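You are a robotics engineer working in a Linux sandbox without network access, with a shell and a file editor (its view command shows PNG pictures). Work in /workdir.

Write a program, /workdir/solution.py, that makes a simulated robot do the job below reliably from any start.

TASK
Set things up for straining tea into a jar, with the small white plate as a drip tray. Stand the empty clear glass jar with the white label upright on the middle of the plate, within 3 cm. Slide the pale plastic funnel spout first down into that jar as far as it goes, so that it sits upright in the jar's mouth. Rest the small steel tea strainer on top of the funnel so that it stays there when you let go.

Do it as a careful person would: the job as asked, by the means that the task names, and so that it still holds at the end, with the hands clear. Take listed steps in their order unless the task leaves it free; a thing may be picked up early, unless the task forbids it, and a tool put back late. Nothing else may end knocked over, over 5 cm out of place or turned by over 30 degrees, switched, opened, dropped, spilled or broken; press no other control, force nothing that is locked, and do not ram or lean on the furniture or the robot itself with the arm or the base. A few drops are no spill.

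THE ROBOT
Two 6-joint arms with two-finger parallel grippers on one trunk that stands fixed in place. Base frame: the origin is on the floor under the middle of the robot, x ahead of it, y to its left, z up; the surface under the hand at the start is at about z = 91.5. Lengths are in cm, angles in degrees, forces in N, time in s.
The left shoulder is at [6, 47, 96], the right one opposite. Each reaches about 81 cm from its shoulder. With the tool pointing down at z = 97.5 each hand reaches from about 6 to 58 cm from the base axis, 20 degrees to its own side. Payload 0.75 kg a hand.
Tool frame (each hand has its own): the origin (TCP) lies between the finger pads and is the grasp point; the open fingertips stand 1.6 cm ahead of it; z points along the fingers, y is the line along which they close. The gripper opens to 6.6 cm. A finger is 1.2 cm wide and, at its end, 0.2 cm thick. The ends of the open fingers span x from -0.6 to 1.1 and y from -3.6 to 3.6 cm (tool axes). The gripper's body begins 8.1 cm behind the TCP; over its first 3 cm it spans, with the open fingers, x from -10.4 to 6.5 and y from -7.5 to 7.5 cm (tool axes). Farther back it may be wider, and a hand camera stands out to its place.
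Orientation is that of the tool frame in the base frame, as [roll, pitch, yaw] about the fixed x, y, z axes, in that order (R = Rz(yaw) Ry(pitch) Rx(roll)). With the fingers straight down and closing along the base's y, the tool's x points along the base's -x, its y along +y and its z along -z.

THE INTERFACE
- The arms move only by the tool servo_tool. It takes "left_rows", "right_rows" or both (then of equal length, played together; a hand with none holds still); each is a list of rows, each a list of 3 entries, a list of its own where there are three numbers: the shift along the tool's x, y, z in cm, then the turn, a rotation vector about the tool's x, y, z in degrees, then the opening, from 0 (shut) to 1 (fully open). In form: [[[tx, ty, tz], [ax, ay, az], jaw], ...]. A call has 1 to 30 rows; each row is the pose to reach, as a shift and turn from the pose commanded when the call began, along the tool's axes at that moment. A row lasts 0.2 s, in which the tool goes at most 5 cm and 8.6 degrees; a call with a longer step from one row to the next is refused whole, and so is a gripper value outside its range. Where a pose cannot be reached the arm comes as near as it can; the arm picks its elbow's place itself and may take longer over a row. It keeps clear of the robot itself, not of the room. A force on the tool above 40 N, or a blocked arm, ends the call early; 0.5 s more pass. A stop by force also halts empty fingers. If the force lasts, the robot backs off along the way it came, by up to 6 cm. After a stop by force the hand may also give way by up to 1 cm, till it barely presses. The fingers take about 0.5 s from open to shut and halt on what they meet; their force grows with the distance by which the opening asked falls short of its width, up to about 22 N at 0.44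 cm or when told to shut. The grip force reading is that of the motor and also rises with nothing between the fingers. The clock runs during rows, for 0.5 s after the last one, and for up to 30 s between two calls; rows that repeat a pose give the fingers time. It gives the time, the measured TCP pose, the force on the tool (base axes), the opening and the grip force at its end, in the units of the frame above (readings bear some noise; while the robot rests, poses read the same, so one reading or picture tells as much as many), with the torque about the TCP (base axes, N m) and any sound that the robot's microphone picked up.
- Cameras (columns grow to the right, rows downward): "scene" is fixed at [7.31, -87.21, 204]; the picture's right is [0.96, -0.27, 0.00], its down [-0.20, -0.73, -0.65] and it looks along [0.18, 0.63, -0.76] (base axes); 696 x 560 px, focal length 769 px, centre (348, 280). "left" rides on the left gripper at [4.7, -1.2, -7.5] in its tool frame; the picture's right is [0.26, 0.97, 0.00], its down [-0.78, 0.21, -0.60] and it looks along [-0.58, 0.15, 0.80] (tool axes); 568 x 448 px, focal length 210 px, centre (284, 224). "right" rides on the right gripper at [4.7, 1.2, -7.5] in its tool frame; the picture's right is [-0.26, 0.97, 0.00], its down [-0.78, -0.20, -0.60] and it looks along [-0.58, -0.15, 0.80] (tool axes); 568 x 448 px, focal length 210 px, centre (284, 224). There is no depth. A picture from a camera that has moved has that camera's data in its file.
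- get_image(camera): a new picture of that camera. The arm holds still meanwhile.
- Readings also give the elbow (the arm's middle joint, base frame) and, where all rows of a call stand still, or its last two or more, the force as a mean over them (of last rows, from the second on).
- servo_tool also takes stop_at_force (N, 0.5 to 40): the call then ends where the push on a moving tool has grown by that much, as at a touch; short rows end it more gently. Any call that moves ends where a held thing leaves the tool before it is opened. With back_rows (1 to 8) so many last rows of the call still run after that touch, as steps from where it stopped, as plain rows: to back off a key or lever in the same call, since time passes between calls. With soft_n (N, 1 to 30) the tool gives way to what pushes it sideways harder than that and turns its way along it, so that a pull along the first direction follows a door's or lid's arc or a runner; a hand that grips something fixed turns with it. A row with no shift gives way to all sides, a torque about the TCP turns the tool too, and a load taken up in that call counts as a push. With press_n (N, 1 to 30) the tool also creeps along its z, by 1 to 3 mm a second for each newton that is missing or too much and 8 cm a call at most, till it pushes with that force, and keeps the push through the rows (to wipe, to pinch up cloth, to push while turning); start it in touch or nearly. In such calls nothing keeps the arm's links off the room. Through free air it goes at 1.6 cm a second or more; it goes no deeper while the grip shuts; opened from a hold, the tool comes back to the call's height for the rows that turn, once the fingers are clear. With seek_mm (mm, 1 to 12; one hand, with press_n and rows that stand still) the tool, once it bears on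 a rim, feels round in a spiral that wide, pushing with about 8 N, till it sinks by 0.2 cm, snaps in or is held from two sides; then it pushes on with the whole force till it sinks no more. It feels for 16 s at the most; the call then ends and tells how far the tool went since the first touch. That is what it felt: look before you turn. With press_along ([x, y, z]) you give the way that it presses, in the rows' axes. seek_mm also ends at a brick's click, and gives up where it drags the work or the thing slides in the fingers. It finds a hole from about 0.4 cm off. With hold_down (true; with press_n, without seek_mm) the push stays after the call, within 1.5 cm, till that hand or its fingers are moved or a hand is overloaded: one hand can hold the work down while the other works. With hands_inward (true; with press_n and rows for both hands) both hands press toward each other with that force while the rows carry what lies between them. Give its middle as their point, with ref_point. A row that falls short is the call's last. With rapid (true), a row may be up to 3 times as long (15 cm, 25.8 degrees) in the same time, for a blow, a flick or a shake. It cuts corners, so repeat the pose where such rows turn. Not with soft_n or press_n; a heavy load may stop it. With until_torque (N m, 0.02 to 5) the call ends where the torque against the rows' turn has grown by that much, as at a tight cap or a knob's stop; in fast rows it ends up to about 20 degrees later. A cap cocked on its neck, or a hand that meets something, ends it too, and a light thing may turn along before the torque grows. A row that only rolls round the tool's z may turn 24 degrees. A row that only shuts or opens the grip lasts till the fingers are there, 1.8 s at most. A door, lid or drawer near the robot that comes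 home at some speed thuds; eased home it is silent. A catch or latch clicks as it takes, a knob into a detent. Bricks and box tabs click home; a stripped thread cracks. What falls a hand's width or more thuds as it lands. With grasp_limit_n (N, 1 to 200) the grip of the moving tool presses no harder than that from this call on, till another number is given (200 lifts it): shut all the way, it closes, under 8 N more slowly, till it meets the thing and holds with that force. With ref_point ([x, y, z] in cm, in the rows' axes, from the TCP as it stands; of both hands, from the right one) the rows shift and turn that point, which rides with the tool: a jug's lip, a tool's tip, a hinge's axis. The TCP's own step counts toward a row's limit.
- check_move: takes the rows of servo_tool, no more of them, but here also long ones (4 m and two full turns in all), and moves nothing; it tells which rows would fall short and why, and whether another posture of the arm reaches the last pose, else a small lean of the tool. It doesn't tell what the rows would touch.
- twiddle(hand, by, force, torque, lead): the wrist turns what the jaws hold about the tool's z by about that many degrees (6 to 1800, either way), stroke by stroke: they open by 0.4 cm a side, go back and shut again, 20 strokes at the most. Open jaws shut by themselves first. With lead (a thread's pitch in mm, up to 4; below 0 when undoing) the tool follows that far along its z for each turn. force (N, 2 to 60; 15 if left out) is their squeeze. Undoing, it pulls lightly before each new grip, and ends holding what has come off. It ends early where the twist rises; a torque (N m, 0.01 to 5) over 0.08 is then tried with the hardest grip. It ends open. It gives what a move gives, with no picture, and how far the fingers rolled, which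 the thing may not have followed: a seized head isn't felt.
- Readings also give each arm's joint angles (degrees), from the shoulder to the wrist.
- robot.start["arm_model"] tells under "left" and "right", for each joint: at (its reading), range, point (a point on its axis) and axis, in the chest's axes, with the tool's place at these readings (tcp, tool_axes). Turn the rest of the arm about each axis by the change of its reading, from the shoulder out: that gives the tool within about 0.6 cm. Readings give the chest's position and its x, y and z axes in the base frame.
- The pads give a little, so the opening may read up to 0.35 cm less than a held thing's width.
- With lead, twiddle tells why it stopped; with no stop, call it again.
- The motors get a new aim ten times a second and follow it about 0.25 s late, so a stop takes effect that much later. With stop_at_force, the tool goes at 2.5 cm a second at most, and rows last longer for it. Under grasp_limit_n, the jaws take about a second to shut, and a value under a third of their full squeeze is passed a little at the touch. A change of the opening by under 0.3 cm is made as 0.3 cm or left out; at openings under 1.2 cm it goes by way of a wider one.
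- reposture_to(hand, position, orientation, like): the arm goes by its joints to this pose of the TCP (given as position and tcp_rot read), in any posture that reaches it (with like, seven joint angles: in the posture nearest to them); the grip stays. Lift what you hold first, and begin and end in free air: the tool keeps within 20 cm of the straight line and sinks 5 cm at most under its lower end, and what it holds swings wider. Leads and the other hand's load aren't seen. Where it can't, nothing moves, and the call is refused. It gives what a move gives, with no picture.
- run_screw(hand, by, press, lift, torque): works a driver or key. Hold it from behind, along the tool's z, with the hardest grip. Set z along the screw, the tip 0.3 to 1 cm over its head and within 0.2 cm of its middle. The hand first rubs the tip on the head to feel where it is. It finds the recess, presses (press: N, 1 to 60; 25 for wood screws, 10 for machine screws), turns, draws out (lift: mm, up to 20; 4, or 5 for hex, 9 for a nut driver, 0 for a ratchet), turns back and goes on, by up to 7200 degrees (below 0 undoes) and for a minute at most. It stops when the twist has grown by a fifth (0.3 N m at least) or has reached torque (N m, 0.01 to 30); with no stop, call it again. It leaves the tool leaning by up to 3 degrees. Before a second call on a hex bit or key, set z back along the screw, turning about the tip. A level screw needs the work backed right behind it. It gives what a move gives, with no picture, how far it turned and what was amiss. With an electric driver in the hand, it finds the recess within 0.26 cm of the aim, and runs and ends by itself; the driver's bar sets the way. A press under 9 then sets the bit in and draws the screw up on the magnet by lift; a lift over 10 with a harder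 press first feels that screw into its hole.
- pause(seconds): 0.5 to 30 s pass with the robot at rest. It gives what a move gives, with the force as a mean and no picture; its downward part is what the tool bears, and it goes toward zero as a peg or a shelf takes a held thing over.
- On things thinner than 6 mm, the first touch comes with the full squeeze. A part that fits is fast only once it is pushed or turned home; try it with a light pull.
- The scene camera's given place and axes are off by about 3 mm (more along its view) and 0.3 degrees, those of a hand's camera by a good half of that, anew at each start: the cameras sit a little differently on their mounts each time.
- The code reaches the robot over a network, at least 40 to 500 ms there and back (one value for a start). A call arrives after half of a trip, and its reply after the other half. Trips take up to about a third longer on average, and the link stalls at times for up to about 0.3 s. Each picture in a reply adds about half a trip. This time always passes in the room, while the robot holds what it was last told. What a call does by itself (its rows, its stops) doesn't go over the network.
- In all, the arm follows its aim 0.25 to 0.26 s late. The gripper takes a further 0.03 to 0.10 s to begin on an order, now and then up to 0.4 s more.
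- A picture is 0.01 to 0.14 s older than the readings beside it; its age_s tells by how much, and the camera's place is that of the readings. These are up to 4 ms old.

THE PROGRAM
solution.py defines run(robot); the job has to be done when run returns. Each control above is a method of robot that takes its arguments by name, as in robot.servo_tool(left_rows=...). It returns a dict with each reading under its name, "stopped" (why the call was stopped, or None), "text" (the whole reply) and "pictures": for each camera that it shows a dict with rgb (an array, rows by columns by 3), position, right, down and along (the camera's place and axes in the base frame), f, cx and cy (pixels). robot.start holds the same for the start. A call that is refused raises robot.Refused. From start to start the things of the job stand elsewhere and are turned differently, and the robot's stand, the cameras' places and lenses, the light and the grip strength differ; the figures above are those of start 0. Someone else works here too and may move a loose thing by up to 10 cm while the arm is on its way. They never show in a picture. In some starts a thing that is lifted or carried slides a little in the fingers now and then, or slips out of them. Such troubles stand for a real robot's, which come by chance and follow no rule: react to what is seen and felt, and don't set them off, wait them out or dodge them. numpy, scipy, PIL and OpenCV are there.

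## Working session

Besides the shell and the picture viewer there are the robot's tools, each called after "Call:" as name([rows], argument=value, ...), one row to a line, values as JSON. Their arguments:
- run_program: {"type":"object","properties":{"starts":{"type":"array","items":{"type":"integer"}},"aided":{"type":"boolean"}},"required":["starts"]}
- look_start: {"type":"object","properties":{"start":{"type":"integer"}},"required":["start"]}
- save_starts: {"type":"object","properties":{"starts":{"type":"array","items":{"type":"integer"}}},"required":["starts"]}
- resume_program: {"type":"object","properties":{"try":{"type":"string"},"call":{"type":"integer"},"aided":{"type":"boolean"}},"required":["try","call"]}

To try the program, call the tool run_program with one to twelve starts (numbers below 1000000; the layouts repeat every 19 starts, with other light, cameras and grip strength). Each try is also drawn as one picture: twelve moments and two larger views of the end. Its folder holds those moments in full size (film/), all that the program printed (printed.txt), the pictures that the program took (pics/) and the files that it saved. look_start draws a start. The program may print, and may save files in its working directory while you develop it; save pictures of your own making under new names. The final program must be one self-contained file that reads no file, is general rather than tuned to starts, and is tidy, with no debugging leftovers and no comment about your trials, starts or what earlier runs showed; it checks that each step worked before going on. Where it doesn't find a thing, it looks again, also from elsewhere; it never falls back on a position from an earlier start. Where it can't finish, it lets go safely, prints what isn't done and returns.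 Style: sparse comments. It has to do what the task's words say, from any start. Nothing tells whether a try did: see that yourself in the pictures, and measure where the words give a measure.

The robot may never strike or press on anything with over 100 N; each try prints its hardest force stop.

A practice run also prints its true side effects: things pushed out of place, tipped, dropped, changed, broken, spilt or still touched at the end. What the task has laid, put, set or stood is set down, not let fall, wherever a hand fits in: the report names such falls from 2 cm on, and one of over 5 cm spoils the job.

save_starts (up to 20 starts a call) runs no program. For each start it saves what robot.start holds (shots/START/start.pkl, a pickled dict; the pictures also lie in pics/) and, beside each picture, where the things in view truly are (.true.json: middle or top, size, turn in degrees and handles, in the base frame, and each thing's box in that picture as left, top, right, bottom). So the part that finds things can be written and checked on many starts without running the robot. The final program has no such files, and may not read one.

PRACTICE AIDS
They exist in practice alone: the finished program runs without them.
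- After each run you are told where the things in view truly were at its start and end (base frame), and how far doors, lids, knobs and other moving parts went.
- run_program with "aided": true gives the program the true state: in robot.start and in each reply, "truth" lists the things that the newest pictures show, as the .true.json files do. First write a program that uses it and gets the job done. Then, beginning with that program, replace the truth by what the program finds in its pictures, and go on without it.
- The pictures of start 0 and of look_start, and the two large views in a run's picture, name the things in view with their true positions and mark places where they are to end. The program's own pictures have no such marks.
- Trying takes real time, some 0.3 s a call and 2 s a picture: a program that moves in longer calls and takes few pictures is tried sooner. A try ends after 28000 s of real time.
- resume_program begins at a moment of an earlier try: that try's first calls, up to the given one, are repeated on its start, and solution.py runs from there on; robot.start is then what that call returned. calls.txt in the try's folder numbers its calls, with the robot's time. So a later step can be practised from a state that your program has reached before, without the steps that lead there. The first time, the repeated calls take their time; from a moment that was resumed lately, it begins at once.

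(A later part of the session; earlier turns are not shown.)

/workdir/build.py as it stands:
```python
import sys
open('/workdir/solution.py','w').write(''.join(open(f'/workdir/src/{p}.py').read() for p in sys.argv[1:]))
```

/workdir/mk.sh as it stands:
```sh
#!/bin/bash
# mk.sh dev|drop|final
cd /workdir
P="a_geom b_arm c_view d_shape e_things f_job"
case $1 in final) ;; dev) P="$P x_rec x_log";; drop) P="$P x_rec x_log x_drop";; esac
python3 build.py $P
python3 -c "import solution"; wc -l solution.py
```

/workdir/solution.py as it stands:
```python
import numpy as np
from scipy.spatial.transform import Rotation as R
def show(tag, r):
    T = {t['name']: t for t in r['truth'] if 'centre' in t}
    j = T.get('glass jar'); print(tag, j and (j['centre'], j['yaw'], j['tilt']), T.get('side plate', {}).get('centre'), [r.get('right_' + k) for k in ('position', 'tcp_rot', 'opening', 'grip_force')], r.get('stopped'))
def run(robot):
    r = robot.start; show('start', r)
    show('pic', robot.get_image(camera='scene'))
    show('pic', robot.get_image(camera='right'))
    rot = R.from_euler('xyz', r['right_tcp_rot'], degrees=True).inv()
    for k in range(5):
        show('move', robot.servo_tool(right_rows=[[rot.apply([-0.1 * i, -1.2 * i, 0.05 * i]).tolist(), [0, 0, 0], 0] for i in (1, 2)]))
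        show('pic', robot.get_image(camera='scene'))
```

```bash
cd /workdir && cat src/f_job.py
```

```text
class Mishap(Exception):
    """A step went wrong and may be tried again."""


class Hold:
    """A thing in a hand. The grip is the tool's pose in the thing's frame."""

    def __init__(self, arm, thing, lift):
        self.arm, self.thing, self.origin, self.lift, self.trail = arm, thing, thing.pose, lift, []
        self.note()

    def note(self):
        self.grip = inverse(self.thing.pose) @ self.arm.tool

    def carry(self):
        self.thing.pose = self.arm.tool @ inverse(self.grip)

    @property
    def firm(self):
        return self.arm.opening > self.thing.widths[0]


class Eyes:
    """Takes pictures, all in the scene camera's frame, and finds things in them."""

    def __init__(self, robot, arms, plate):
        self.robot, self.arms, self.plate = robot, arms, plate
        self.reference = grain(self.scene())[0]

    def scene(self):
        view = View(self.robot.get_image(camera="scene")["pictures"]["scene"])
        for arm in self.arms:
            view.hide_balls(arm.bulk())
        return view

    def hand(self, arm):
        view = View(self.robot.get_image(camera=arm.side)["pictures"][arm.side], arm.read[:3, 3], arm.error)
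        view.hide_fingers(arm.side, arm.opening)
        view.sure = locate_camera(view, self.reference, arm.doubt) >= 16
        if view.sure:
            arm.error, arm.checked = view.change, arm.read
        view.correct(arm.error)
        return view

    def hover(self, thing, frames, rest):
        """How far the thing would float over the counter or the plate, for each pose."""
        marks = np.c_[thing.shape.rings[::3, :3], np.ones(len(thing.shape.rings[::3]))].T
        x, y, z = np.moveaxis(frames[:, :3] @ marks, 1, 0)
        if thing is not self.plate and self.plate.pose is not None:
            z = z - np.interp(np.hypot(x - self.plate.pose[0, 3], y - self.plate.pose[1, 3]), (6, 10, 10.1), (PLATE_FLOOR, 2, 0))
        return z.min(axis=1) - (rest[2] @ marks).min()

    def search(self, thing, views, reach, least=0.4):
        """Looks for the thing within reach of where it was. True if one place stands out."""
        fallen = thing is not self.plate and thing.upset
        near, found = np.array([40, 0]) if thing.pose is None else thing.pose[:2, 3], []
        for rest, headings in thing.rests if fallen else thing.rests[:1]:
            frames = scatter(rest, headings, near, reach)
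            frames[:, 2, 3] -= np.concatenate([self.hover(thing, part, rest) for part in np.array_split(frames, 40)])
            for frame, score in peaks(thing.shape, views, frames, (7, 7, 10, 0.5, 0.5, 0.5) if fallen else thing.doubt):
                oddness = [abs(self.hover(thing, frame[None], rest)[0]) / 0.6, np.linalg.norm(swing(frame[2, :3], rest[2, :3])) / 18]
                found.append((frame, score / (1 + (np.maximum(oddness, 1) ** 2 - 1).sum() / 3)))
        if thing.pose is not None:
            freedom = (10, 10, 10, 1, 1, 1) if thing.lost else np.maximum(thing.freedom, (2, 2, 0, 0, 0, 0.3))
            frame, score = refine(thing.shape, views, thing.pose, freedom, hold=0.005)
            found.append((frame, score * (1 if thing.lost else 1.15)))
        best, score = max(found, key=lambda one: one[1])
        middle = np.r_[thing.shape.middle, 1]
        rival = max([other for frame, other in found if np.linalg.norm((frame - best) @ middle) > 5], default=0)
        if score < least or score < 1.3 * rival:
            return False
        thing.found(best)
        return True

    def follow(self, thing, views, freedom, least):
        """Corrects the thing's pose by a little. False if the views do not show it there."""
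        frame, score = refine(thing.shape, views, thing.pose, freedom, hold=0.004)
        if score >= least:
            thing.pose = frame
        return score >= least

    def in_hand(self, hold, views, freedom):
        """Finds how a held thing lies, which may have slid or swung between the fingers."""
        hold.carry()
        thing, about, rng = hold.thing, hold.grip[:3, 3], np.random.default_rng(0)
        frame, score = refine(thing.shape, views, thing.pose, freedom, about=about, hold=0.004)
        swings = np.c_[rng.uniform(-180, 180, (3000, 1)) * hold.arm.tool[:3, 1], rng.normal(0, 0.4, (3000, 3))]
        tries = spread(thing.pose, swings, about)
        start = tries[np.argmax(thing.shape.score(views, tries, 0.2, 2))]
        swung, better = refine(thing.shape, views, start, (6, 6, 6, 0.5, 0.5, 0.5), about=about, hold=0.004)
        if better > max(1.2 * score + 0.08, 0.18):
            frame, score = swung, better
        if score > 0.1:
            thing.pose = frame
            hold.note()
        return score > 0.1


class Job:
    def __init__(self, robot):
        self.robot = robot
        self.arms = self.left, self.right = Arm(robot, "left"), Arm(robot, "right")
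        self.things = self.plate, self.jar, self.funnel, self.strainer = Plate(), Jar(), Funnel(), Strainer()
        self.tumbler, self.back = Tumbler(), 52.0
        self.hold, self.eyes, self.tried, self.way_out = None, None, [], -UP

    def other(self, arm):
        return self.left if arm is self.right else self.right

    def room(self, balls, but=None):
        """Clearance from the counter, the things, and whatever stands behind them."""
        x, _, z, radius = balls.T
        gaps = [(z - radius - COUNTER).min(), (np.maximum(self.back - x, z - COUNTER - 22) - radius).min()]
        known = [thing for thing in (*self.things, self.tumbler) if thing is not but and thing.pose is not None]
        return min(gaps + [thing.room(balls) for thing in known])

    def move(self, arm, *goals, **options):
        done = arm.go(*goals, **options)
        if self.hold:
            self.hold.arm.sense(arm.reply)
            self.hold.carry()
            if not self.hold.firm:
                raise Mishap(f"the {self.hold.thing.name} slipped")
        if arm.reply["stopped"]:
            raise Mishap(arm.reply["stopped"].split(";")[0])
        if not done and np.linalg.norm((arm.tool - goals[-1])[:3, 3]) > 1.5:
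            raise Mishap(f"the {arm.side} arm fell short")

    def travel(self, arm, goal, speed=3.5, within=None):
        """Goes to the goal by the lowest path that is clear and within reach."""
        def room(tool):
            if self.hold and self.hold.arm is arm:
                return self.room(np.vstack([arm.balls(tool), self.hold.thing.balls(tool @ inverse(self.hold.grip))]), self.hold.thing)
            return self.room(arm.balls(tool))

        def raised(tool, level):
            tool = shifted(tool, UP * max(level - tool[2, 3], 0))
            for _ in range(8):
                if arm.slack(tool) < 0.5 and np.linalg.norm(arm.to_wrist(tool)) > 40:
                    tool = shifted(tool, -heading(bearing(arm.to_wrist(tool))))
            return tool

        def merit(route):
            path = [tool for start, end in zip([arm.tool] + route, route) for tool in arm.between(start, end, 2)]
            return min(min(map(room, path)) - needed, 2 * min(map(arm.slack, path)), 0)

        if not within and alike(arm.tool, goal, 1.5):
            return
        needed = min(2.5, room(arm.tool) - 0.3, room(goal) - 0.3)
        top = max(arm.tool[2, 3], goal[2, 3])
        routes = [[goal]] + [[raised(arm.tool, top + extra), raised(goal, top + extra), goal] for extra in (0, 3, 6, 10, 14)]
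        self.move(arm, *max(routes, key=merit), speed=speed, within=within)

    def park(self, arm):
        side = np.sign(arm.shoulder[1])
        self.travel(arm, pose([18, 60 * side, 110], tool_rot(50 * side)), speed=4.5)

    def watch(self, arm, place, around=0, lean=5, far=19):
        """Points the open hand, and so its camera, at a place."""
        def merit(option):
            cost, tool = option
            return min(arm.slack(tool), 1) + min(self.room(arm.balls(tool)), 3) - cost

        towards = bearing(place - arm.shoulder) + around
        options = [(0.02 * more + 0.01 * back, backed(pose(place, tool_rot(towards, lean + more)), far + back))
                   for more, back in product(range(0, 50, 5), (0, 4, 8, 14))]
        self.travel(arm, max(options, key=merit)[1])

    def watch_stack(self, arm, height=7):
        self.watch(arm, np.r_[self.plate.pose[:2, 3], COUNTER + height], lean=47 - height, far=22)

    def survey(self, things):
        """Looks over the whole counter with all cameras, and again from elsewhere for what is missing."""
        for around, far in ((15, 19), (-20, 26)):
            views, middle = [], np.array([36, 0, COUNTER + 6]) if self.plate.pose is None else apply(self.plate.pose, [0, 0, 6])
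            for arm in self.arms:
                self.park(self.other(arm))
                side = np.sign(arm.shoulder[1])
                for x, y in ((-7, 29), (-2, 18), (-5, 6)):
                    self.watch(arm, middle + [x, y * side, 0], around * side, 10, far)
                    views.append(self.eyes.hand(arm))
            self.park(self.right)
            views = [view for view in views if view.sure] + [self.eyes.scene()]
            things = [thing for thing in things if not self.eyes.search(thing, views, 99)]
            if not things:
                return
        raise Mishap(f"the {things[0].name} is nowhere to be seen")

    def find(self, thing):
        """Looks for the thing near where it was, then everywhere."""
        place, views = apply(thing.pose, thing.shape.middle), []
        if thing.lost:
            place[2] = COUNTER + 5
        arm = min(self.arms, key=lambda arm: np.linalg.norm(place - arm.shoulder))
        self.park(self.other(arm))
        for around in (-30, 25):
            self.watch(arm, place, around)
            views.append(self.eyes.hand(arm))
            if (len(views) > 1 or not thing.upset) and self.eyes.search(thing, views + [self.eyes.scene()], 16, least=0.5):
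                return
        thing.lost = True
        self.survey([thing])

    def best_way(self, arm, thing, target, grip, start):
        """The merit and the poses of the best way to the thing's place, for a hand that starts at this pose."""
        def merit(cost, poses):
            turning = np.linalg.norm(turn_of(poses[0][:3, :3] @ grip[:3, :3] @ start[:3, :3].T))
            return min(2, *(arm.slack(frame @ grip) for frame in poses)) - cost - 0.005 * turning

        options = [(merit(cost, poses), poses) for cost, poses in thing.ways(target.top, arm)
                   if arm.slack(poses[-1] @ grip) > -0.5 and (poses[-1] @ grip)[2, 2] < -0.4]
        return max(options, key=lambda option: option[0], default=(-9, None))

    def best_grip(self, thing, target):
        """The merit, the arm and the grip that serve best both to take the thing and to put it in its place.

        The strainer may also be taken just to be laid down better.
        """
        options = []
        for arm, (cost, grip) in product(self.arms, thing.grips()):
            tool, near = thing.pose @ grip, thing.over(grip, 4)
            slack = min(*map(arm.slack, (tool, near, shifted(tool, UP * thing.lift(target.top)))), 2)
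            room = min(self.room(arm.balls(each, thing.jaw)[2:], thing) for each in (tool, near))
            if slack > 0 and room > 0:
                options.append((slack + min(room, 2) - cost - 0.5 * sum(alike(tool, old, 1) for old in self.tried), arm, grip))
        best = -np.inf, None, None
        for merit, arm, grip in sorted(options, key=lambda option: -option[0]):
            if merit + 2 > best[0]:
                onward, way = self.best_way(arm, thing, target, grip, thing.pose @ grip)
                if (way or thing is self.strainer) and merit + onward > best[0]:
                    best = merit + onward, arm, grip
        return best

    def confirm(self, arm, thing, grip):
        """Checks from close by that the thing is still there, and makes its pose fit this hand's view."""
        was, view = thing.pose, self.eyes.hand(arm)
        self.eyes.search(thing, [view, self.eyes.scene()], 12, least=0.25)
        moved = np.linalg.norm((thing.pose - was) @ grip[:, 3]) > 1.5
        if moved or not self.eyes.follow(thing, [view], thing.freedom * [0, 0, 0, 1, 1, 1], 0.08):
            raise Mishap(f"the {thing.name} is not where it was")

    def take(self, thing, target):
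        _, arm, grip = self.best_grip(thing, target)
        if arm is None:
            raise Mishap(f"the {thing.name} is out of reach")
        self.tried.append(thing.pose @ grip)
        self.park(self.other(arm))
        self.travel(arm, arm.short_of(thing.over(grip, 4), 5))
        self.confirm(arm, thing, grip)
        arm.jaw, self.way_out = thing.jaw, thing.way_out(grip)
        for _ in range(3):
            self.move(arm, thing.over(grip, 4.2), speed=2, within=0.3)
            self.confirm(arm, thing, grip)
            if np.linalg.norm((arm.tool - thing.over(grip, 4.2))[:3, 3]) < 0.8:
                break
        goal = thing.pose @ grip
        self.move(arm, thing.over(grip, 3.2), goal, speed=1, touching=True)
        if np.linalg.norm((arm.tool - goal)[:3, 3]) > 1.2:
            raise Mishap(f"the fingers met the {thing.name} too soon")
        arm.base = arm.read
        self.move(arm, goal, speed=1, within=0.25)
        arm.grip(0)
        if not thing.widths[0] < arm.opening < thing.widths[1]:
            raise Mishap(f"the fingers missed the {thing.name}")
        self.hold = Hold(arm, thing, thing.lift(target.top))

    def lift(self):
        """Raises the held thing, and by more if it sags in the fingers."""
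        hold, arm, missing = self.hold, self.hold.arm, self.hold.lift
        for _ in range(2):
            if missing > 0.8:
                self.move(arm, shifted(arm.tool, UP * missing), speed=1.2, within=0.6)
                self.eyes.in_hand(hold, [self.eyes.hand(arm)], (5, 5, 5, 0.3, 0.3, 0.3))
                missing = min(hold.thing.lowest(hold.origin) + hold.lift - hold.thing.lowest(hold.thing.pose), 3)

    def check_hold(self):
        """Looks at the held thing with all cameras, and gives their views."""
        hold = self.hold
        own = self.eyes.hand(hold.arm)
        seen = self.eyes.in_hand(hold, [own], (5, 5, 5, 0.3, 0.3, 0.3))
        views = [own] + [view for view in (self.eyes.hand(self.other(hold.arm)), self.eyes.scene()) if view.sure]
        if not self.eyes.in_hand(hold, views, (2, 2, 2, 0.5, 0.5, 0.3)) and not seen:
            raise Mishap(f"the {hold.thing.name} cannot be made out in the fingers")
        return views

    def way_to(self, target):
        hold = self.hold
        way = self.best_way(hold.arm, hold.thing, target, hold.grip, hold.arm.tool)[1]
        if way is None:
            raise Mishap(f"the {hold.thing.name} needs a new grip")
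        return way

    def come_over(self, target):
        """Brings the held thing to the start of its way. False if it or the target has moved meanwhile."""
        was, goal = target.pose, self.way_to(target)[0]
        self.travel(self.hold.arm, goal @ self.hold.grip, speed=1.3, within=0.3)
        views = self.check_hold()
        if not self.eyes.follow(target, views, target.freedom, 0.25) and not self.eyes.search(target, views, 14):
            raise Mishap(f"the {target.name} is not where it was")
        return apart(target.pose, was) < 1.5 and self.hold.thing.shape.gap(self.hold.thing.pose, goal) < 2

    def enter(self, target):
        """Follows the way up to its last stage. False if the thing has shifted in the fingers."""
        hold, way = self.hold, self.way_to(target)[:-1]
        if len(way) == 1:
            return True
        hold.trail = [frame @ hold.grip for frame in way]
        self.move(hold.arm, *hold.trail, speed=0.9, within=0.25)
        self.eyes.follow(target, self.check_hold(), target.freedom, 0.25)
        return hold.thing.shape.gap(hold.thing.pose, way[-1]) < 3.3

    def back_out(self):
        hold = self.hold
        above, hold.trail = [tool for tool in hold.trail if tool[2, 3] > hold.arm.tool[2, 3] + 0.5], []
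        if above:
            self.move(hold.arm, *above[::-1], speed=0.9)

    def put(self, target):
        """Takes the held thing to its place on the target, checking at each stage, and lets go."""
        hold, arm = self.hold, self.hold.arm
        self.way_to(target)
        self.watch_stack(self.other(arm), 12 if target is self.funnel else 7)
        for _ in range(5):
            if self.come_over(target) and self.enter(target):
                break
            self.back_out()
        else:
            raise Mishap(f"the {hold.thing.name} does not come over the {target.name}")
        near, down = (frame @ hold.grip for frame in self.way_to(target)[-2:])
        self.move(arm, near, down, speed=0.5, touching=True)
        if hold.thing is not self.jar and (arm.tool - down)[2, 3] > 0.2:
            arm.base = arm.read
            self.move(arm, down, speed=0.5)
        hold.thing.laid += 1
        self.release(arm)

    def release(self, arm):
        arm.grip(self.hold.thing.jaw if self.hold else max(arm.jaw, 0.5))
        self.hold = None
        arm.go(arm.short_of(arm.tool @ pose(4.5 * self.way_out), 1), speed=1.2)
        arm.jaw = 1

    def put_back(self, hold):
        """Sets the held thing down where it came from; the strainer so that one arm or the other can go on with it."""
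        def merit(option):
            thing.pose, tools = option
            room = self.room(thing.balls(shifted(thing.pose, UP * 1.5)), thing)
            prospect = np.clip(self.best_grip(thing, self.funnel)[0], -2, 3)
            return 3 * min(0.5, *map(arm.slack, tools)) + min(room, 1) + 0.2 * prospect - 0.02 * apart(thing.pose, thing.home)

        self.back_out()
        arm, thing, tools, lift = hold.arm, hold.thing, [hold.origin @ hold.grip], hold.lift
        if thing is self.strainer:
            tools, lift = max(thing.ways_down(hold.grip, (thing.home, hold.origin)), key=merit)[1], 2
            hold.carry()
        self.travel(arm, shifted(tools[0], UP * lift), speed=1.3, within=0.3)
        self.move(arm, *tools, speed=0.6, touching=True)

    def let_go(self):
        """Frees the fingers without dropping anything."""
        if self.hold:
            if self.hold.firm:
                with suppress(Mishap):
                    self.put_back(self.hold)
            self.hold.thing.lost = True
        for arm in self.arms:
            if arm.jaw < 1:
                self.release(arm)

    def steps(self):
        """Each a thing, what it goes on, whether it is there, and the words for it if not."""
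        def on(thing, target, off, height, margin):
            known = all(each.pose is not None and not each.lost for each in (thing, target))
            return known and apart(thing.pose, target.pose) < off and abs((thing.pose - target.pose)[2, 3] - height) < margin

        standing = on(self.jar, self.plate, 2.4, PLATE_FLOOR, 1.5) and tilt(self.jar.pose) < 9
        seated = on(self.funnel, self.jar, 1.5, JAR_HEIGHT + FUNNEL_SEAT, 1.2)
        resting = on(self.strainer, self.funnel, 2.5, 0, 2) and tilt(self.strainer.pose) < 25
        straight = seated and tilt(self.funnel.pose) < np.clip(3 + 1.5 * (self.funnel.laid + self.strainer.laid), 6, 10)
        return [(self.jar, self.plate, standing, "the jar does not stand on the middle of the plate"),
                (self.funnel, self.jar, straight or seated and resting, "the funnel does not sit upright in the jar"),
                (self.strainer, self.funnel, resting and straight, "the strainer does not rest on the upright funnel")]

    def progress(self):
        """The number of steps that are done, in their order."""
        return [*(done for _, _, done, _ in self.steps()), False].index(False)

    def review(self):
        """Looks at the stack from both sides, and elsewhere for whatever is missing."""
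        if self.progress():
            for arm in self.arms:
                self.watch_stack(arm)
            views = [view for view in (*map(self.eyes.hand, self.arms), self.eyes.scene()) if view.sure]
            for thing in self.things[:self.progress() + 1]:
                thing.lost = not self.eyes.follow(thing, views, np.maximum(thing.doubt, (3, 3, 0, 0.4, 0.4, 0.3)), 0.25)
        for thing in self.things:
            if thing.lost:
                self.find(thing)

    def advance(self):
        """Does the first step that is not done."""
        step = self.progress()
        thing, target, _, _ = self.steps()[step]
        self.find(thing)
        if self.progress() == step:
            if any(done for _, _, done, _ in self.steps()[step + 1:]):
                raise Mishap(f"the {thing.name} cannot be moved under its load")
            self.take(thing, target)
            self.lift()
            self.put(target)

    def work(self):
        for arm in self.arms:
            self.park(arm)
        self.eyes = Eyes(self.robot, self.arms, self.plate)
        self.eyes.search(self.plate, [self.eyes.scene()], 99, least=0.25)
        self.survey(self.things)
        self.tumbler.pose = pose(np.r_[self.funnel.pose[:2, 3], COUNTER])
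        self.back = max(thing.pose[0, 3] for thing in self.things) + 11
        troubles = []
        for _ in range(24):
            try:
                self.review()
                if self.progress() == 3:
                    return
                self.advance()
            except Mishap as mishap:
                troubles.append(str(mishap))
                if troubles.count(str(mishap)) > 6:
                    raise
                print(f"Trying again: {mishap}.")
                self.let_go()


def run(robot):
    job = Job(robot)
    try:
        job.work()
    except (Mishap, robot.Refused) as trouble:
        print(f"Stopping: {trouble}.")
    with suppress(Mishap, robot.Refused):
        job.let_go()
        for arm in job.arms:
            job.park(arm)
    for _, _, done, words in job.steps():
        if not done:
            print(f"Not done: {words}.")
```

```bash
cd /workdir && cat src/d_shape.py src/e_things.py src/x_log.py src/x_rec.py src/x_drop.py
```

```text
def rounded(angle, power):
    """Points of a unit circle (power 2) or rounded square, and their outward normals."""
    way = np.stack([np.cos(angle), np.sin(angle)], axis=-1)
    normal = np.sign(way) * np.abs(way) ** (power - 1)
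    return way / ((np.abs(way) ** power).sum(axis=-1, keepdims=True)) ** (1 / power), normal / np.linalg.norm(normal, axis=-1, keepdims=True)


class Shape:
    """What a thing shows in a picture: the outline and creases of a turned body, and wires.

    The profile lists radius, height and the strength of the crease there, from the foot up.
    The colour weighs the logarithms of red, green and blue so that the thing stands out by about 1.
    """

    def __init__(self, profile, colour, chance, power=2.0, wires=(), spacing=0.9, clear=False, length=0, core=None):
        profile = np.array(profile, float)
        self.colour, self.chance, self.power, self.clear = colour, chance, float(power), clear
        self.core = core
        self.middle = UP * np.average(profile[:, 1], weights=profile[:, 0] ** 4)
        runs = np.diff(np.vstack([[0, profile[0, 1]], profile[:, :2], [0, profile[-1, 1]]]), axis=0)
        rings, sides = [], []
        for (radius, z, crease), below, above in zip(profile, runs, runs[1:]):
            count = int(2 * np.pi * radius / spacing)
            for point, out in zip(*rounded((np.arange(count) + z) * 2 * np.pi / max(count, 1), power)):
                rings.append([*point * radius, z, -out[1], out[0], 0, *out * below[1], -below[0], *out * above[1], -above[0], crease])
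        for start, run in zip(profile[:-1, :2], runs[1:-1]):
            count = int(np.linalg.norm(run) / spacing + 0.5)
            sides += [[*(start + run * (k + 0.5) / count), run[0] / run[1], side] for k in range(count) for side in (1, -1)]
        for wire in wires:
            for start, run in zip(wire, np.diff(wire, axis=0)):
                count = int(np.linalg.norm(run) / spacing) + 1
                rings += [[*(start + run * (k + 0.5) / count), *run, 0, 0, 0, 0, 0, 0, -1] for k in range(count)]
        self.ends = np.array([[0, 0, profile[0, 1], 1], [-length, 0, profile[-1, 1], 1]])
        self.rings, self.sides = np.float32(rings), np.float32(sides).reshape(-1, 4)

    def gap(self, frames, other):
        """How far the thing's two ends lie apart between poses."""
        return np.linalg.norm((frames - other)[..., :3, :] @ self.ends.T, axis=-2).max(axis=-1)

    def curves(self, eyes, stride=1):
        """For each place of the eye: points, tangents, their weights as lines, and as borders of the colour."""
        rings, sides = self.rings[::stride], self.sides[::stride]
        points, crease = rings[:, :3], rings[:, 12]
        below, above = (np.float32(eyes @ n.T > (n * points).sum(axis=1)) for n in (rings[:, 6:9], rings[:, 9:12]))
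        line = np.maximum(np.abs(above - below), np.abs(crease) * (self.clear | (crease < 0) | (above + below > 0)))
        radius, z, slope, side = sides.T
        grazing = (radius + slope * (eyes[:, 2:] - z)) / np.hypot(eyes[:, :1], eyes[:, 1:2])
        angle = np.arctan2(eyes[:, 1:2], eyes[:, :1]) + side * np.arccos(np.clip(grazing, -1, 1))
        across = rounded(angle, self.power / (self.power - 1))[0]
        across = np.sign(across) * np.abs(across) ** (1 / (self.power - 1))
        ones, there = np.ones_like(angle), np.float32(np.abs(grazing) < 1)
        fixed = np.broadcast_to(rings[:, :6], (len(eyes), len(rings), 6))
        moving = np.dstack([across * radius[:, None], z * ones, across * slope[:, None], ones])
        both = np.concatenate([fixed, moving], axis=1)
        return both[..., :3], both[..., 3:], np.hstack([line, there]), np.hstack([above - below, there * side])

    def support(self, view, frames, sigma, stride=1):
        """How well the view bears out each pose: 0 for chance, about 1 for a clear and whole outline."""
        local = np.float32(inverse(view.frame) @ frames)
        back, origin = local[:, :3, :3].transpose(0, 2, 1), local[:, :3, 3]
        points, tangents, line, border = self.curves(-(back @ origin[..., None])[..., 0], stride)
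        x, y, z = np.moveaxis(points @ back + origin[:, None], 2, 0)
        tx, ty, tz = np.moveaxis(tangents @ back, 2, 0)
        nx, ny = ty * z - y * tz, x * tz - tx * z
        size = np.hypot(nx, ny) + 1e-6
        nx, ny = nx / size, ny / size
        scale = np.float32(view.f) / np.maximum(z, 1e-3)
        distance = np.median(np.linalg.norm(self.middle @ back + origin, axis=1))
        level = int(np.clip(np.round(2 * np.log2(sigma * view.f / distance / 0.7)), 0, 8))
        u, v = np.float32(view.centre)[:, None, None] + [x * scale, y * scale]
        seen = cv2.remap(view.edges(self.colour, level), u, v, cv2.INTER_LINEAR) * (z > 1)[..., None]
        lines = line * (seen[..., 0] * (nx * nx - ny * ny) + seen[..., 1] * 2 * nx * ny)
        borders = border * (seen[..., 2] * nx + seen[..., 3] * ny)
        return (lines + borders - self.chance * line * seen[..., 4]).sum(axis=1) / (line.sum(axis=1) + 1e-6)

    def score(self, views, frames, sigma, stride=1):
        parts = np.array_split(frames, len(frames) // 1000 + 1)
        return np.concatenate([sum(self.support(view, part, sigma, stride) for view in views) for part in parts])


class Cone(Shape):
    """An open cone. Where the eye looks in through its mouth, the outside is hidden and its wire, the throat, shows."""

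    def curves(self, eyes, stride=1):
        points, tangents, line, border = super().curves(eyes, stride)
        first_side, depth, eyes = len(self.rings[::stride]), -points[..., 2:], eyes[:, None]
        at_mouth = points + (eyes - points) * depth / np.maximum(depth + eyes[..., 2:], 1e-3)
        inside = (np.linalg.norm(at_mouth[..., :2], axis=2) < self.rings[:, 0].max() - 0.1) & (eyes[..., 2] > 0) & (depth[..., 0] > 0)
        throat = np.r_[self.rings[::stride, 12] < 0, np.zeros(line.shape[1] - first_side, bool)] & (depth[0, :, 0] > 0)
        shown = (inside == throat) & (line > 0)
        line[:, first_side:] = 1
        return np.where(shown[..., None], points, eyes), tangents, line, border


def hoop(radius, height, power=2.0):
    return np.c_[radius * rounded(np.linspace(0, 2 * np.pi, 17), power)[0], np.full(17, height)]


def mirrored(wire):
    wire = np.array(wire, float)
    return np.vstack([wire, wire[::-1][1:] * [1, -1, 1]])


PLATE = Shape([(9.95, 2.05, -1)], (0.5, 0.5, 0.5), 0.45, spacing=0.7)
JAR = Shape([(3.9, 0, 0.2), (4.15, 0.45, 0), (4.1, 8.9, 0.5), (3.7, 10.1, 0), (3.45, 11.45, 0.7)], (-7.0, 10.0, -7.0), 0.35, power=3.3, clear=True,
            wires=[hoop(3.17, 10.6, 3.3)], spacing=1.0)
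FUNNEL = Cone([(0.35, -13.6, 0), (0.85, -7, 0), (4.55, -1, 0), (4.78, -0.35, 0.7), (4.7, 0, -1)], (-6.0, 0.0, 6.0), 0.4,
              wires=[hoop(0.72, -7)[::2]], spacing=0.6)
STRAINER = Shape([(1.5, -3.55, 0), (2.75, -2.2, 0), (3.35, 0, -1)], (0.0, 0.0, 0.0), 0.3, spacing=0.5, length=14, core=Shape([(3.35, 0, -1)], (0.0, 0.0, 0.0), 0.3, spacing=0.3),
                 wires=[mirrored([(-3.2, 0.95, -0.1), (-5, 0.62, -0.1), (-13.4, 0.8, -0.1), (-14, 0.55, -0.1), (-14.1, 0, -0.1)]),
                        mirrored([(3.25, 0.8, -0.1), (4.5, 0.6, -0.1), (4.75, 0, -0.1)])])


def spread(frames, changes, about):
    """Poses turned about a point of the thing by changes[:, :3] and shifted by changes[:, 3:]."""
    rots = Rotation.from_rotvec(changes[:, :3], degrees=True).as_matrix()
    out = np.array(np.broadcast_to(frames, (len(changes), 4, 4)))
    pivot = out[:, :3, :3] @ about + out[:, :3, 3]
    out[:, :3, :3] = rots @ out[:, :3, :3]
    out[:, :3, 3] = pivot + changes[:, 3:] - out[:, :3, :3] @ about
    return out


def refine(shape, views, frame, freedom, sigmas=(0.4, 0.25, 0.15, 0.08, 0.04), about=None, hold=0.0, count=240):
    """Best pose near the given one. Freedom gives the likely size of each turn and shift."""
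    about = shape.middle if about is None else np.array(about, float)
    rng, freedom = np.random.default_rng(0), np.array(freedom, float)
    mean, cover = np.zeros(6), np.eye(6)
    for sigma in np.repeat(sigmas, 3):
        tries = rng.multivariate_normal(mean, cover, count) * (freedom > 0)
        scores = shape.score(views, spread(frame, tries * freedom, about), sigma) - hold * (tries ** 2).sum(axis=1)
        best = tries[np.argsort(-scores)[:count // 10]]
        cover = 0.25 * cover + 0.9 * (best - mean).T @ (best - mean) / len(best)
        mean = best.mean(axis=0)
    found = spread(frame, mean[None] * freedom, about)
    return found[0], shape.score(views, found, 0.1)[0]


def scatter(rest, headings, near, reach):
    """The resting pose all over the counter within reach of a place, turned to each heading."""
    places = np.mgrid[22:62:0.7, -42:48:0.7].reshape(2, -1).T
    places = places[np.linalg.norm(places - near[:2], axis=1) < reach]
    frames = np.tile([pose(rot=turn(UP * angle)) @ rest for angle in headings], (len(places), 1, 1, 1))
    frames[:, :, :2, 3] += places[:, None]
    return frames.reshape(-1, 4, 4)


def peaks(shape, views, frames, freedom, count=5):
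    """The few most likely poses near any of the given ones, with their scores."""
    rng = np.random.default_rng(0)
    frames = np.repeat(frames[np.argsort(-(shape.core or shape).score(views, frames, 0.3, 3))[:300]], 16, axis=0)
    changes = rng.normal(size=(len(frames), 6)) * freedom
    if shape.core:
        frames, changes = np.tile(frames, (4, 1, 1)), np.tile(changes, (4, 1))
        changes[:, 2] = rng.uniform(-25, 25, len(frames))
    tries = spread(frames, changes, shape.middle)
    frames, found = tries[np.argsort(-shape.score(views, tries, 0.2, 2))], []
    while len(frames) and len(found) < count:
        found.append(refine(shape, views, frames[0], freedom, sigmas=(0.2, 0.1, 0.05), count=150))
        frames = frames[shape.gap(frames, frames[0]) > 2]
    return found


PLATE_FLOOR, JAR_HEIGHT, FUNNEL_SEAT, STRAINER_PITCH = 0.6, 11.4, 3.4, -14.5


class Thing:
    """One of the job's things, with its pose as last seen.

    Drums (x, low z, high z, radius) enclose it. Rests are the ways it can lie on the counter, the usual one first,
    each with the headings that look different. Grips give a cost and the tool's pose in the thing's frame.
    Ways give a cost and the poses that lead to its place on the top of another thing.
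    """

    symmetry, doubt = 3, (0, 0, 0, 0.35, 0.35, 0.1)

    def __init__(self):
        self.pose, self.home, self.lost, self.laid = None, None, False, 0

    @property
    def askew(self):
        """Degrees by which it leans from its usual rest."""
        return 0 if self.pose is None else np.linalg.norm(swing(self.pose[2, :3], self.rests[0][0][2, :3]))

    @property
    def upset(self):
        return self.lost or self.askew > 6

    @property
    def freedom(self):
        return np.maximum(self.doubt, (2, 2, 2, 0, 0, 0.25)) if self.askew > 6 else np.array(self.doubt)

    def found(self, frame):
        """Of the poses that look alike, keeps the one that is turned least."""
        if self.pose is None:
            self.pose = self.home = frame
        twins = [frame @ pose(rot=turn(UP * angle)) for angle in range(0, 360, self.symmetry)]
        self.pose, self.lost = max(twins, key=lambda one: (one * self.pose)[:3, :3].sum()), False

    def way_out(self, grip):
        """In the tool's axes: towards the thing's top, in the plane of the fingers."""
        return unit(grip[2, :3] * [1, 0, 1])

    def over(self, grip, by):
        return self.pose @ grip @ pose(by * self.way_out(grip))

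    def room(self, balls):
        local = apply(inverse(self.pose), balls[:, :3])
        x, low, high, radius = np.array(self.drums, float).T[:, :, None]
        out = np.array([np.hypot(local[:, 0] - x, local[:, 1]) - radius, np.maximum(low - local[:, 2], local[:, 2] - high)])
        return (np.linalg.norm(np.maximum(out, 0), axis=0) + np.minimum(out.max(axis=0), 0) - balls[:, 3]).min()

    def balls(self, frame):
        points = apply(frame, self.shape.rings[::2, :3])
        return np.c_[points, np.zeros(len(points))]

    def lowest(self, frame):
        return self.balls(frame)[:, 2].min()


class Plate(Thing):
    name, shape, drums = "plate", PLATE, [(0, 0, 2, 10)]
    rests = [(pose(UP * COUNTER), [0])]

    @property
    def top(self):
        return apply(self.pose, PLATE_FLOOR * UP)


class Tumbler(Thing):
    drums = [(0, 0, 9.2, 4)]


class Jar(Thing):
    name, shape, drums = "jar", JAR, [(0, 0, JAR_HEIGHT, 4.7)]
    rests = [(pose(UP * COUNTER), (0, 30, 60)), (pose(UP * (COUNTER + 4.15), turn([0, 90, 0])), range(0, 360, 20))]
    symmetry, doubt = 90, (0, 0, 10, 0.35, 0.35, 0.15)
    jaw, widths = 0.42, (0.15, 1.2)

    @property
    def top(self):
        return apply(self.pose, JAR_HEIGHT * UP)

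    def lift(self, top):
        return 4.8 + self.askew / 14

    def grips(self):
        """The neck's wall between the fingers, which point outward as the shoulder below it does."""
        for wall, side, lean in product(range(0, 360, 90), (90, -90), (10, 20, 30, 40, 48, 56)):
            place = 3.4 * heading(wall) + 11.1 * UP - 0.3 * np.sin(np.radians(lean)) * heading(wall + side)
            yield 0.03 * lean + 0.4 * (side < 0), pose(place, turn(15 * heading(wall - 90)) @ tool_rot(wall + side, lean))

    def ways(self, top, arm):
        """It may touch down a little short and aslant, which needs less reach."""
        away = bearing(top - arm.shoulder)
        for yaw, ease in product(range(0, 360, 10), (0, 1)):
            rot = turn(heading(away - 90) * 4 * ease) @ turn(UP * yaw)
            yield 1.6 * ease, [pose(top + UP * z - 0.5 * ease * heading(away), rot) for z in (4, -0.3)]


class Funnel(Thing):
    name, shape, drums = "funnel", FUNNEL, [(0, -3, 0, 4.8), (0, -6, -3, 3), (0, -13.6, -6, 1.2)]
    rests = [(pose(UP * (COUNTER + 14.8)), [0]), (pose(UP * (COUNTER + 4.55), turn([0, 71.6, 0])), range(0, 360, 20))]
    doubt, jaw, widths = (2, 2, 0, 0.35, 0.35, 0.15), 0.5, (0.12, 1.3)

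    @property
    def top(self):
        """The middle of the rim, if it stood upright where it is seated."""
        return apply(self.pose, -FUNNEL_SEAT * UP) + FUNNEL_SEAT * UP

    def dips_into(self, mouth):
        tip = apply(self.pose, -13.6 * UP) - mouth
        return self.askew < 35 and tip[2] < -3 and np.linalg.norm(tip[:2]) < 4.2

    def lift(self, top):
        return 2 if self.dips_into(top) else 10

    def grips(self):
        """The rim between the fingers, which point inward as the cone does."""
        for towards, side, lean in product(range(0, 360, 20), (-90, 90), (10, 20, 30) if self.askew < 30 else range(-45, 50, 15)):
            rot = tool_rot(towards, 20, side) @ turn([0, -lean, 0])
            yield 0.05 * abs(lean) + 0.1 * (side > 0), pose(-4.55 * heading(towards) - 0.45 * UP, rot)

    def ways(self, top, arm):
        """The spout may enter aslant, which needs less reach."""
        axis = heading(bearing(top - arm.shoulder) - 90)
        if self.dips_into(top):
            choices = [(0.4 * slant, ((slant + 2, 5.4), (slant, FUNNEL_SEAT))) for slant in (0, 3, 6, 9)]
        else:
            choices = [(0.02 * slant, ((slant, 15.4), (slant * 0.7, 10), (0, 5.6), (0, FUNNEL_SEAT))) for slant in (0, 10, 20, 30)]
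        for yaw, (cost, stages) in product(range(0, 360, 15), choices):
            yield cost, [pose(top, turn(axis * angle)) @ pose(UP * z, turn(UP * yaw)) for angle, z in stages]


class Strainer(Thing):
    name, shape = "strainer", STRAINER
    drums = [(0, -3.6, 0.2, 3.5)] + [(x, -0.3, 0.2, 1.5) for x in (4, -5, -7.5, -10, -12.8)]
    rests = [(pose(UP * (COUNTER + z), turn(angles)), range(0, 360, 45)) for z, angles in ((3.7, [0, STRAINER_PITCH, 0]), (0.1, [180, 0, 0]))]
    symmetry, doubt = 360, (0, 0, 3, 0.35, 0.35, 0.1)
    jaw, widths = 0.7, (1.0, 2.2)

    def lift(self, top):
        return 4

    def grips(self):
        """Across the handle, clear of the funnel's rim. Upside down it lies flat, and only the very fingertips get at it."""
        for lean in (10, 20, 30, 40, 50):
            if self.askew < 90:
                yield 0.02 * lean, pose([-8, 0, 0.6], tool_rot(0, lean + STRAINER_PITCH))
            else:
                yield 0.04 * abs(lean - 40), backed(pose([-7, 0, 0], tool_rot(0, 180 - lean, 180)), 1.5)

    def way_out(self, grip):
        return -UP

    def ways(self, top, arm):
        """The basket well forward in the funnel, so that the handle does not tip it, and the hook down first."""
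        for yaw, slant in product(range(0, 360, 10), (0, 10, 20)):
            stages = ((0.2, 5.2, 4 - slant), (0.4, 1.6, 4 - slant / 4), (0.65, -0.15, 4))
            yield 0.02 * slant, [pose(top + UP * z + forward * heading(yaw), turn(UP * yaw) @ turn([0, pitch, 0]))
                                 for forward, z, pitch in stages]

    def ways_down(self, grip, spots):
        """The tool's poses that lay it right way up. If it has swung in the fingers, the counter turns it back."""
        lean = np.degrees(np.arctan2(grip[0, 2], -grip[2, 2]))
        excess = max(wrap(lean - 100) + 100 - STRAINER_PITCH - 30, 0)
        droop = min(max(excess / 2, excess - 35), 85)
        hinge = apply(grip, 0.5 * UP)
        for spot, turned in product(spots, (0, 20, -20, 180, 160, 200)):
            yaw = bearing(spot[:3, 0]) + turned
            hook, tools = apply(spot, [-4.7, 0, 0]) + 9.3 * heading(yaw), []
            for done in np.linspace(0, 1, 8):
                frame = pose(hook, turn(UP * yaw) @ turn([0, STRAINER_PITCH + droop * (1 - done), 0])) @ pose([-4.75, 0, 0])
                frame = shifted(frame, UP * (COUNTER - self.lowest(frame)))
                tools.append(frame @ pose(hinge, turn([0, excess * done, 0])) @ pose(-hinge) @ grip)
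            yield frame, tools


import time as _time
_NAMES = {'plate': 'side plate', 'jar': 'glass jar', 'funnel': 'funnel', 'strainer': 'tea strainer'}
_TR, _REC = {}, [None]
def _truths():
    for n, k, r in _REC[0].log[_truths.at:]:
        for t in r.get('truth', []):
            if 'centre' in t: _TR[t['name']] = t
    _truths.at = len(_REC[0].log)
_truths.at = 0
def _vs(th):
    if th.pose is None: return 'none'
    _truths(); t = _TR.get(_NAMES[th.name]); X = th.pose
    c = apply(X, {'plate': [0, 0, 1], 'jar': [0, 0, 5.7], 'funnel': [0, 0, -6.8], 'strainer': [-4.88, 0, -.08]}[th.name])
    s = f"{th.name} {X[:3,3]} yaw {bearing(X[:3,0]):.0f} up {np.degrees(X[:2,2]).round(0)} ask {th.askew:.0f}"
    if t: s += f" | d {c - t['centre']} yaw {t['yaw']} tilt {t['tilt']}"
    return s
def _wrap(cls, name, after):
    f = getattr(cls, name)
    def g(self, *a, **k):
        t0 = _time.process_time()
        try: r = f(self, *a, **k)
        except Mishap as e:
            if not getattr(e, 'said', 0): say('!! MISHAP in', name, e); e.said = 1
            raise
        after(self, r, _time.process_time() - t0, *a, **k); return r
    setattr(cls, name, g)
_refine, _locate, _S = refine, locate_camera, []
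def refine(shape, views, frame, *a, **k):
    r = _refine(shape, views, frame, *a, **k); _S.append((round(float(r[1]), 2), np.array([shape.support(v, r[0][None], .1)[0] for v in views]))); return r
def locate_camera(view, *a):
    view.agree = _locate(view, *a); return view.agree
def _n(): return len(_REC[0].log) - 1
def _search(s, r, dt, th, views, *a, **k):
    b = sorted(_S, key=lambda x: -x[0]); _S.clear(); say(f'  search {r}', [x[0] for x in b[:6]], b[0][1], _vs(th), f'{dt:.0f}s')
def _follow(s, r, dt, th, views, *a, **k):
    say(f'  follow {r}', *_S[-1], _vs(th)); _S.clear()
def _inhand(s, r, dt, hold, views, *a):
    say(f'  in_hand {r}', *_S[-2], _S[-1][0], _vs(hold.thing)); _S.clear()
_wrap(Eyes, 'in_hand', _inhand); _wrap(Eyes, 'search', _search); _wrap(Eyes, 'follow', _follow)
_wrap(Eyes, 'hand', lambda s, r, dt, arm: say(f'  pic {_n()} {arm.side} {r.agree}', arm.error))
def _go(arm, r, dt, *g, **k):
    rp = arm.reply; s = arm.side
    say(f"go {_n()} {s} t{rp['time']} n{len(g)}", arm.tool[:3, 3], 'err', arm.tool[:3, 3] - g[-1][:3, 3], f'slack {arm.slack(g[-1]):.1f}', 'F', np.round(rp[s + '_ft_force']), 'o', arm.opening, rp['stopped'] or '', rp.get('sound') or '')
_wrap(Arm, 'go', _go)
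_wrap(Arm, 'grip', lambda arm, r, dt, jaw, **k: say('GRIP', _n(), arm.side, jaw, arm.opening, arm.reply[arm.side + '_grip_force']))
_wrap(Job, 'best_grip', lambda s, r, dt, th, *a, **k: s.hold or say('PLAN', th.name, *([r[1].side, r[2][:3, 3], 'z', (th.pose @ r[2])[:3, 2]] if r[1] else []), f'{r[0]:.1f} {dt:.0f}s'))
for _m in ('move', 'confirm', 'take', 'lift', 'put', 'find', 'check_hold', 'come_over', 'enter', 'review', 'advance', 'put_back'): _wrap(Job, _m, lambda *a, **k: None)
_run = run
def run(robot):
    robot = _REC[0] = Rec(robot)
    try: _run(robot)
    finally:
        robot.save(); _truths()
        for n in _NAMES.values():
            if n in _TR: say('END', n, _TR[n]['centre'], _TR[n]['tilt'])
        if _TR: print('tilts', [_TR[n]['tilt'] for n in _NAMES.values() if n in _TR])


import pickle
class Rec:
    def __init__(self, robot):
        self._r = robot; self.start = robot.start; self.Refused = robot.Refused; self.log = [('start', {}, robot.start)]
    def __getattr__(self, n):
        f = getattr(self._r, n)
        def g(**k):
            r = f(**k); self.log.append((n, k, r)); return r
        return g
    def save(self):
        out = []
        for n, k, r in self.log:
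            r = dict(r); r['pictures'] = {c: {a: b for a, b in p.items() if a != 'rgb'} for c, p in r.get('pictures', {}).items()}
            out.append((n, k, r))
        pickle.dump(out, open('log.pkl', 'wb'))
def truth(r, name):
    for t in r['truth']:
        if t['name'] == name and 'centre' in t: return t
def rep(tag, arm, goal=None):
    r = arm.reply; s = arm.side
    e = '' if goal is None else f"err {np.round(arm.tool[:3,3]-goal[:3,3],2)} {np.round(turn_of(arm.tool[:3,:3]@goal[:3,:3].T),1)} slack {arm.slack(goal):.1f}"
    say(tag, s, r['time'], r[s+'_position'], e, 'F', r[s+'_ft_force'], 'open', r[s+'_opening'], r[s+'_grip_force'], r['stopped'], [ (k,v) for k,v in r.items() if 'sound' in k or 'hear' in k])

_LOG = []
def say(*a):
    _LOG.append(' '.join(str(x) for x in a)); open('log.txt', 'w').write('\n'.join(_LOG) + '\n')
np.set_printoptions(precision=2, suppress=True, linewidth=200)


import os as _os
_START = int(_os.getcwd().rsplit('start', 1)[1]) if 'start' in _os.path.basename(_os.getcwd()) else 0
_SC, _FR = _START // 1000, (_START % 1000) // 100
_JOB, _FIRED = [None], []
_init = Job.__init__
def _i(self, robot): _init(self, robot); _JOB[0] = self
Job.__init__ = _i
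if _SC == 1:
    _ways = Strainer.ways
    def _w(self, top, arm):
        for c, w in _ways(self, top, arm):
            yield c, (w if self.laid else w[:2] + [w[2] @ pose([-0.75, 0, 0.25])])
    Strainer.ways = _w
_play = Arm.play
def _p(self, path, touching=False, **k):
    j = _JOB[0]; h = j and j.hold
    name = {2: 'jar', 3: 'funnel', 4: 'strainer'}.get(_SC)
    if h and h.arm is self and h.thing.name == name and not _FIRED and np.linalg.norm((path[-1] - self.tool)[:2, 3]) > 7:
        _FIRED.append(1)
        d = np.array([np.linalg.norm((p - path[0])[:2, 3]) for p in path]); n = max(int(np.argmax(d >= d[-1] * _FR / 9 - 1e-6)), 1)
        _play(self, path[:n + 1]); say('DROP', name, _FR, self.tool[:3, 3])
        self.jaw = .6; _play(self, [self.tool] * 3); self.jaw = 0; _play(self, [self.tool] * 4)
        return False
    return _play(self, path, touching, **k)
Arm.play = _p
```

```bash
cd /workdir && ./mk.sh dev && cat t_sum.py t_carry.py t_b2.py && ls runs | tail -30
```

```text
1251 solution.py
import sys,glob,re
for run in sorted(glob.glob('runs/'+sys.argv[1]+'_*')):
    try: T=open(run+'/log.txt').read().split('\n')
    except: print(run,'no log'); continue
    jt=[int(m.group(1)) for l in T if (m:=re.search(r'jar \[.*tilt (\d+)',l)) and ('follow' in l or 'search' in l)]
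    print(run, 'maxjar',max(jt,default=0), [l[13:60] for l in T if 'MISHAP' in l], 'F',sum('search False' in l or 'follow False' in l or 'in_hand False' in l for l in T), 'grips',[l.split()[4] for l in T if l.startswith('GRIP') and l.split()[3]=='0'])
import pickle, glob, numpy as np, re, sys, os
np.set_printoptions(precision=1,suppress=True,linewidth=200)
for run in sys.argv[1:]:
    if not os.path.exists(run+'/log.pkl'): continue
    L=pickle.load(open(run+'/log.pkl','rb')); T=open(run+'/log.txt').read().split('\n')
    g=[(int(l.split()[1]),l.split()[2],l.split()[3]) for l in T if l.startswith('GRIP')]
    if len(g)<2: continue
    a,side,_=g[0]; b=g[1][0]; out=[]
    for i in range(a,b):
        n,k,r=L[i]
        if n=='servo_tool' and side+'_rows' in k:
            j=[t for t in r['truth'] if t['name']=='glass jar' and 'centre' in t]
            out.append(f"{len(k[side+'_rows'])}:{r[side+'_position'][2]-L[a][2][side+'_position'][2]:.1f}"+(f"/{j[0]['centre'][2]-96.7-0.073*j[0]['tilt']:.1f}" if j else ''))
    print(run[5:],side,' '.join(out))
import pickle, glob, numpy as np, re, sys, os
np.set_printoptions(precision=2,suppress=True,linewidth=200)
def num(s): return np.array([float(x) for x in s.split()])
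rows=[]
for run in sys.argv[1:]:
    if not os.path.exists(run+'/log.pkl'): continue
    L=pickle.load(open(run+'/log.pkl','rb'))
    def T(i):
        o={}
        for n,k,r in L[:i+1]:
            for t in r.get('truth',[]):
                if 'centre' in t: o[t['name']]=t
        return o
    hold=False
    for line in open(run+'/log.txt'):
        if (q:=re.match(r'  in_hand True .* strainer \[(.*?)\] yaw (\S+) up \[(.*?)\] ask \d+ \| d \[(.*?)\]',line)): yaw=np.radians(float(q[2])); ds=num(q[4]); hold=True
        if (q:=re.match(r'  follow True .* funnel \[(.*?)\] yaw (\S+) up \[(.*?)\] ask \d+ \| d \[(.*?)\]',line)):
            up=np.radians(num(q[3])); df=num(q[4])+np.r_[up*3.4,0]
        if (q:=re.match(r'go (\d+) .*err \[(.*?)\]',line)): err=num(q[2]); last=int(q[1])
        if line.startswith('GRIP') and hold and ' 0.7 ' in line:
            hold=False; t=T(last); e=T(last+2); h=np.array([np.cos(yaw),np.sin(yaw),0])
            def fw(t):
                s=t['tea strainer']; a=np.radians(s['yaw']); g=np.array([np.cos(a),np.sin(a)]); return (np.array(s['centre'][:2])+4.88*g-t['glass jar']['centre'][:2])@g, s['centre'][2], s['tilt'], t['funnel']['tilt']
            a,b=fw(t),fw(e)
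            if a[1]>108 or a[1]<105: continue
            jar=np.array(t['glass jar']['centre']); fu=np.array(t['funnel']['centre'])
            print(f"{run[5:]:14s} arm f {err@h:5.2f} z {err[2]:5.2f} | perc f {(df-ds)@h:5.2f} z {(df-ds)[2]:5.2f} | true f {a[0]:.2f} z {a[1]} st {a[2]} ft {a[3]} -> f {b[0]:.2f} z {b[1]} st {b[2]} ft {b[3]}")
            rows.append([err@h,err[2],(df-ds)@h,(df-ds)[2],*a])
rows=np.array(rows); print(rows.mean(0),rows.std(0))
020_start28
021_start28
022_start28
022_start33
022_start34
022_start36
022_start37
022_start38
022_start39
023_start114
023_start115
023_start116
023_start117
023_start118
023_start119
023_start120
024_start115
024_start116
024_start117
024_start118
024_start119
025_start119
026_start121
026_start122
026_start123
026_start124
026_start125
026_start126
026_start127
027_start124
```

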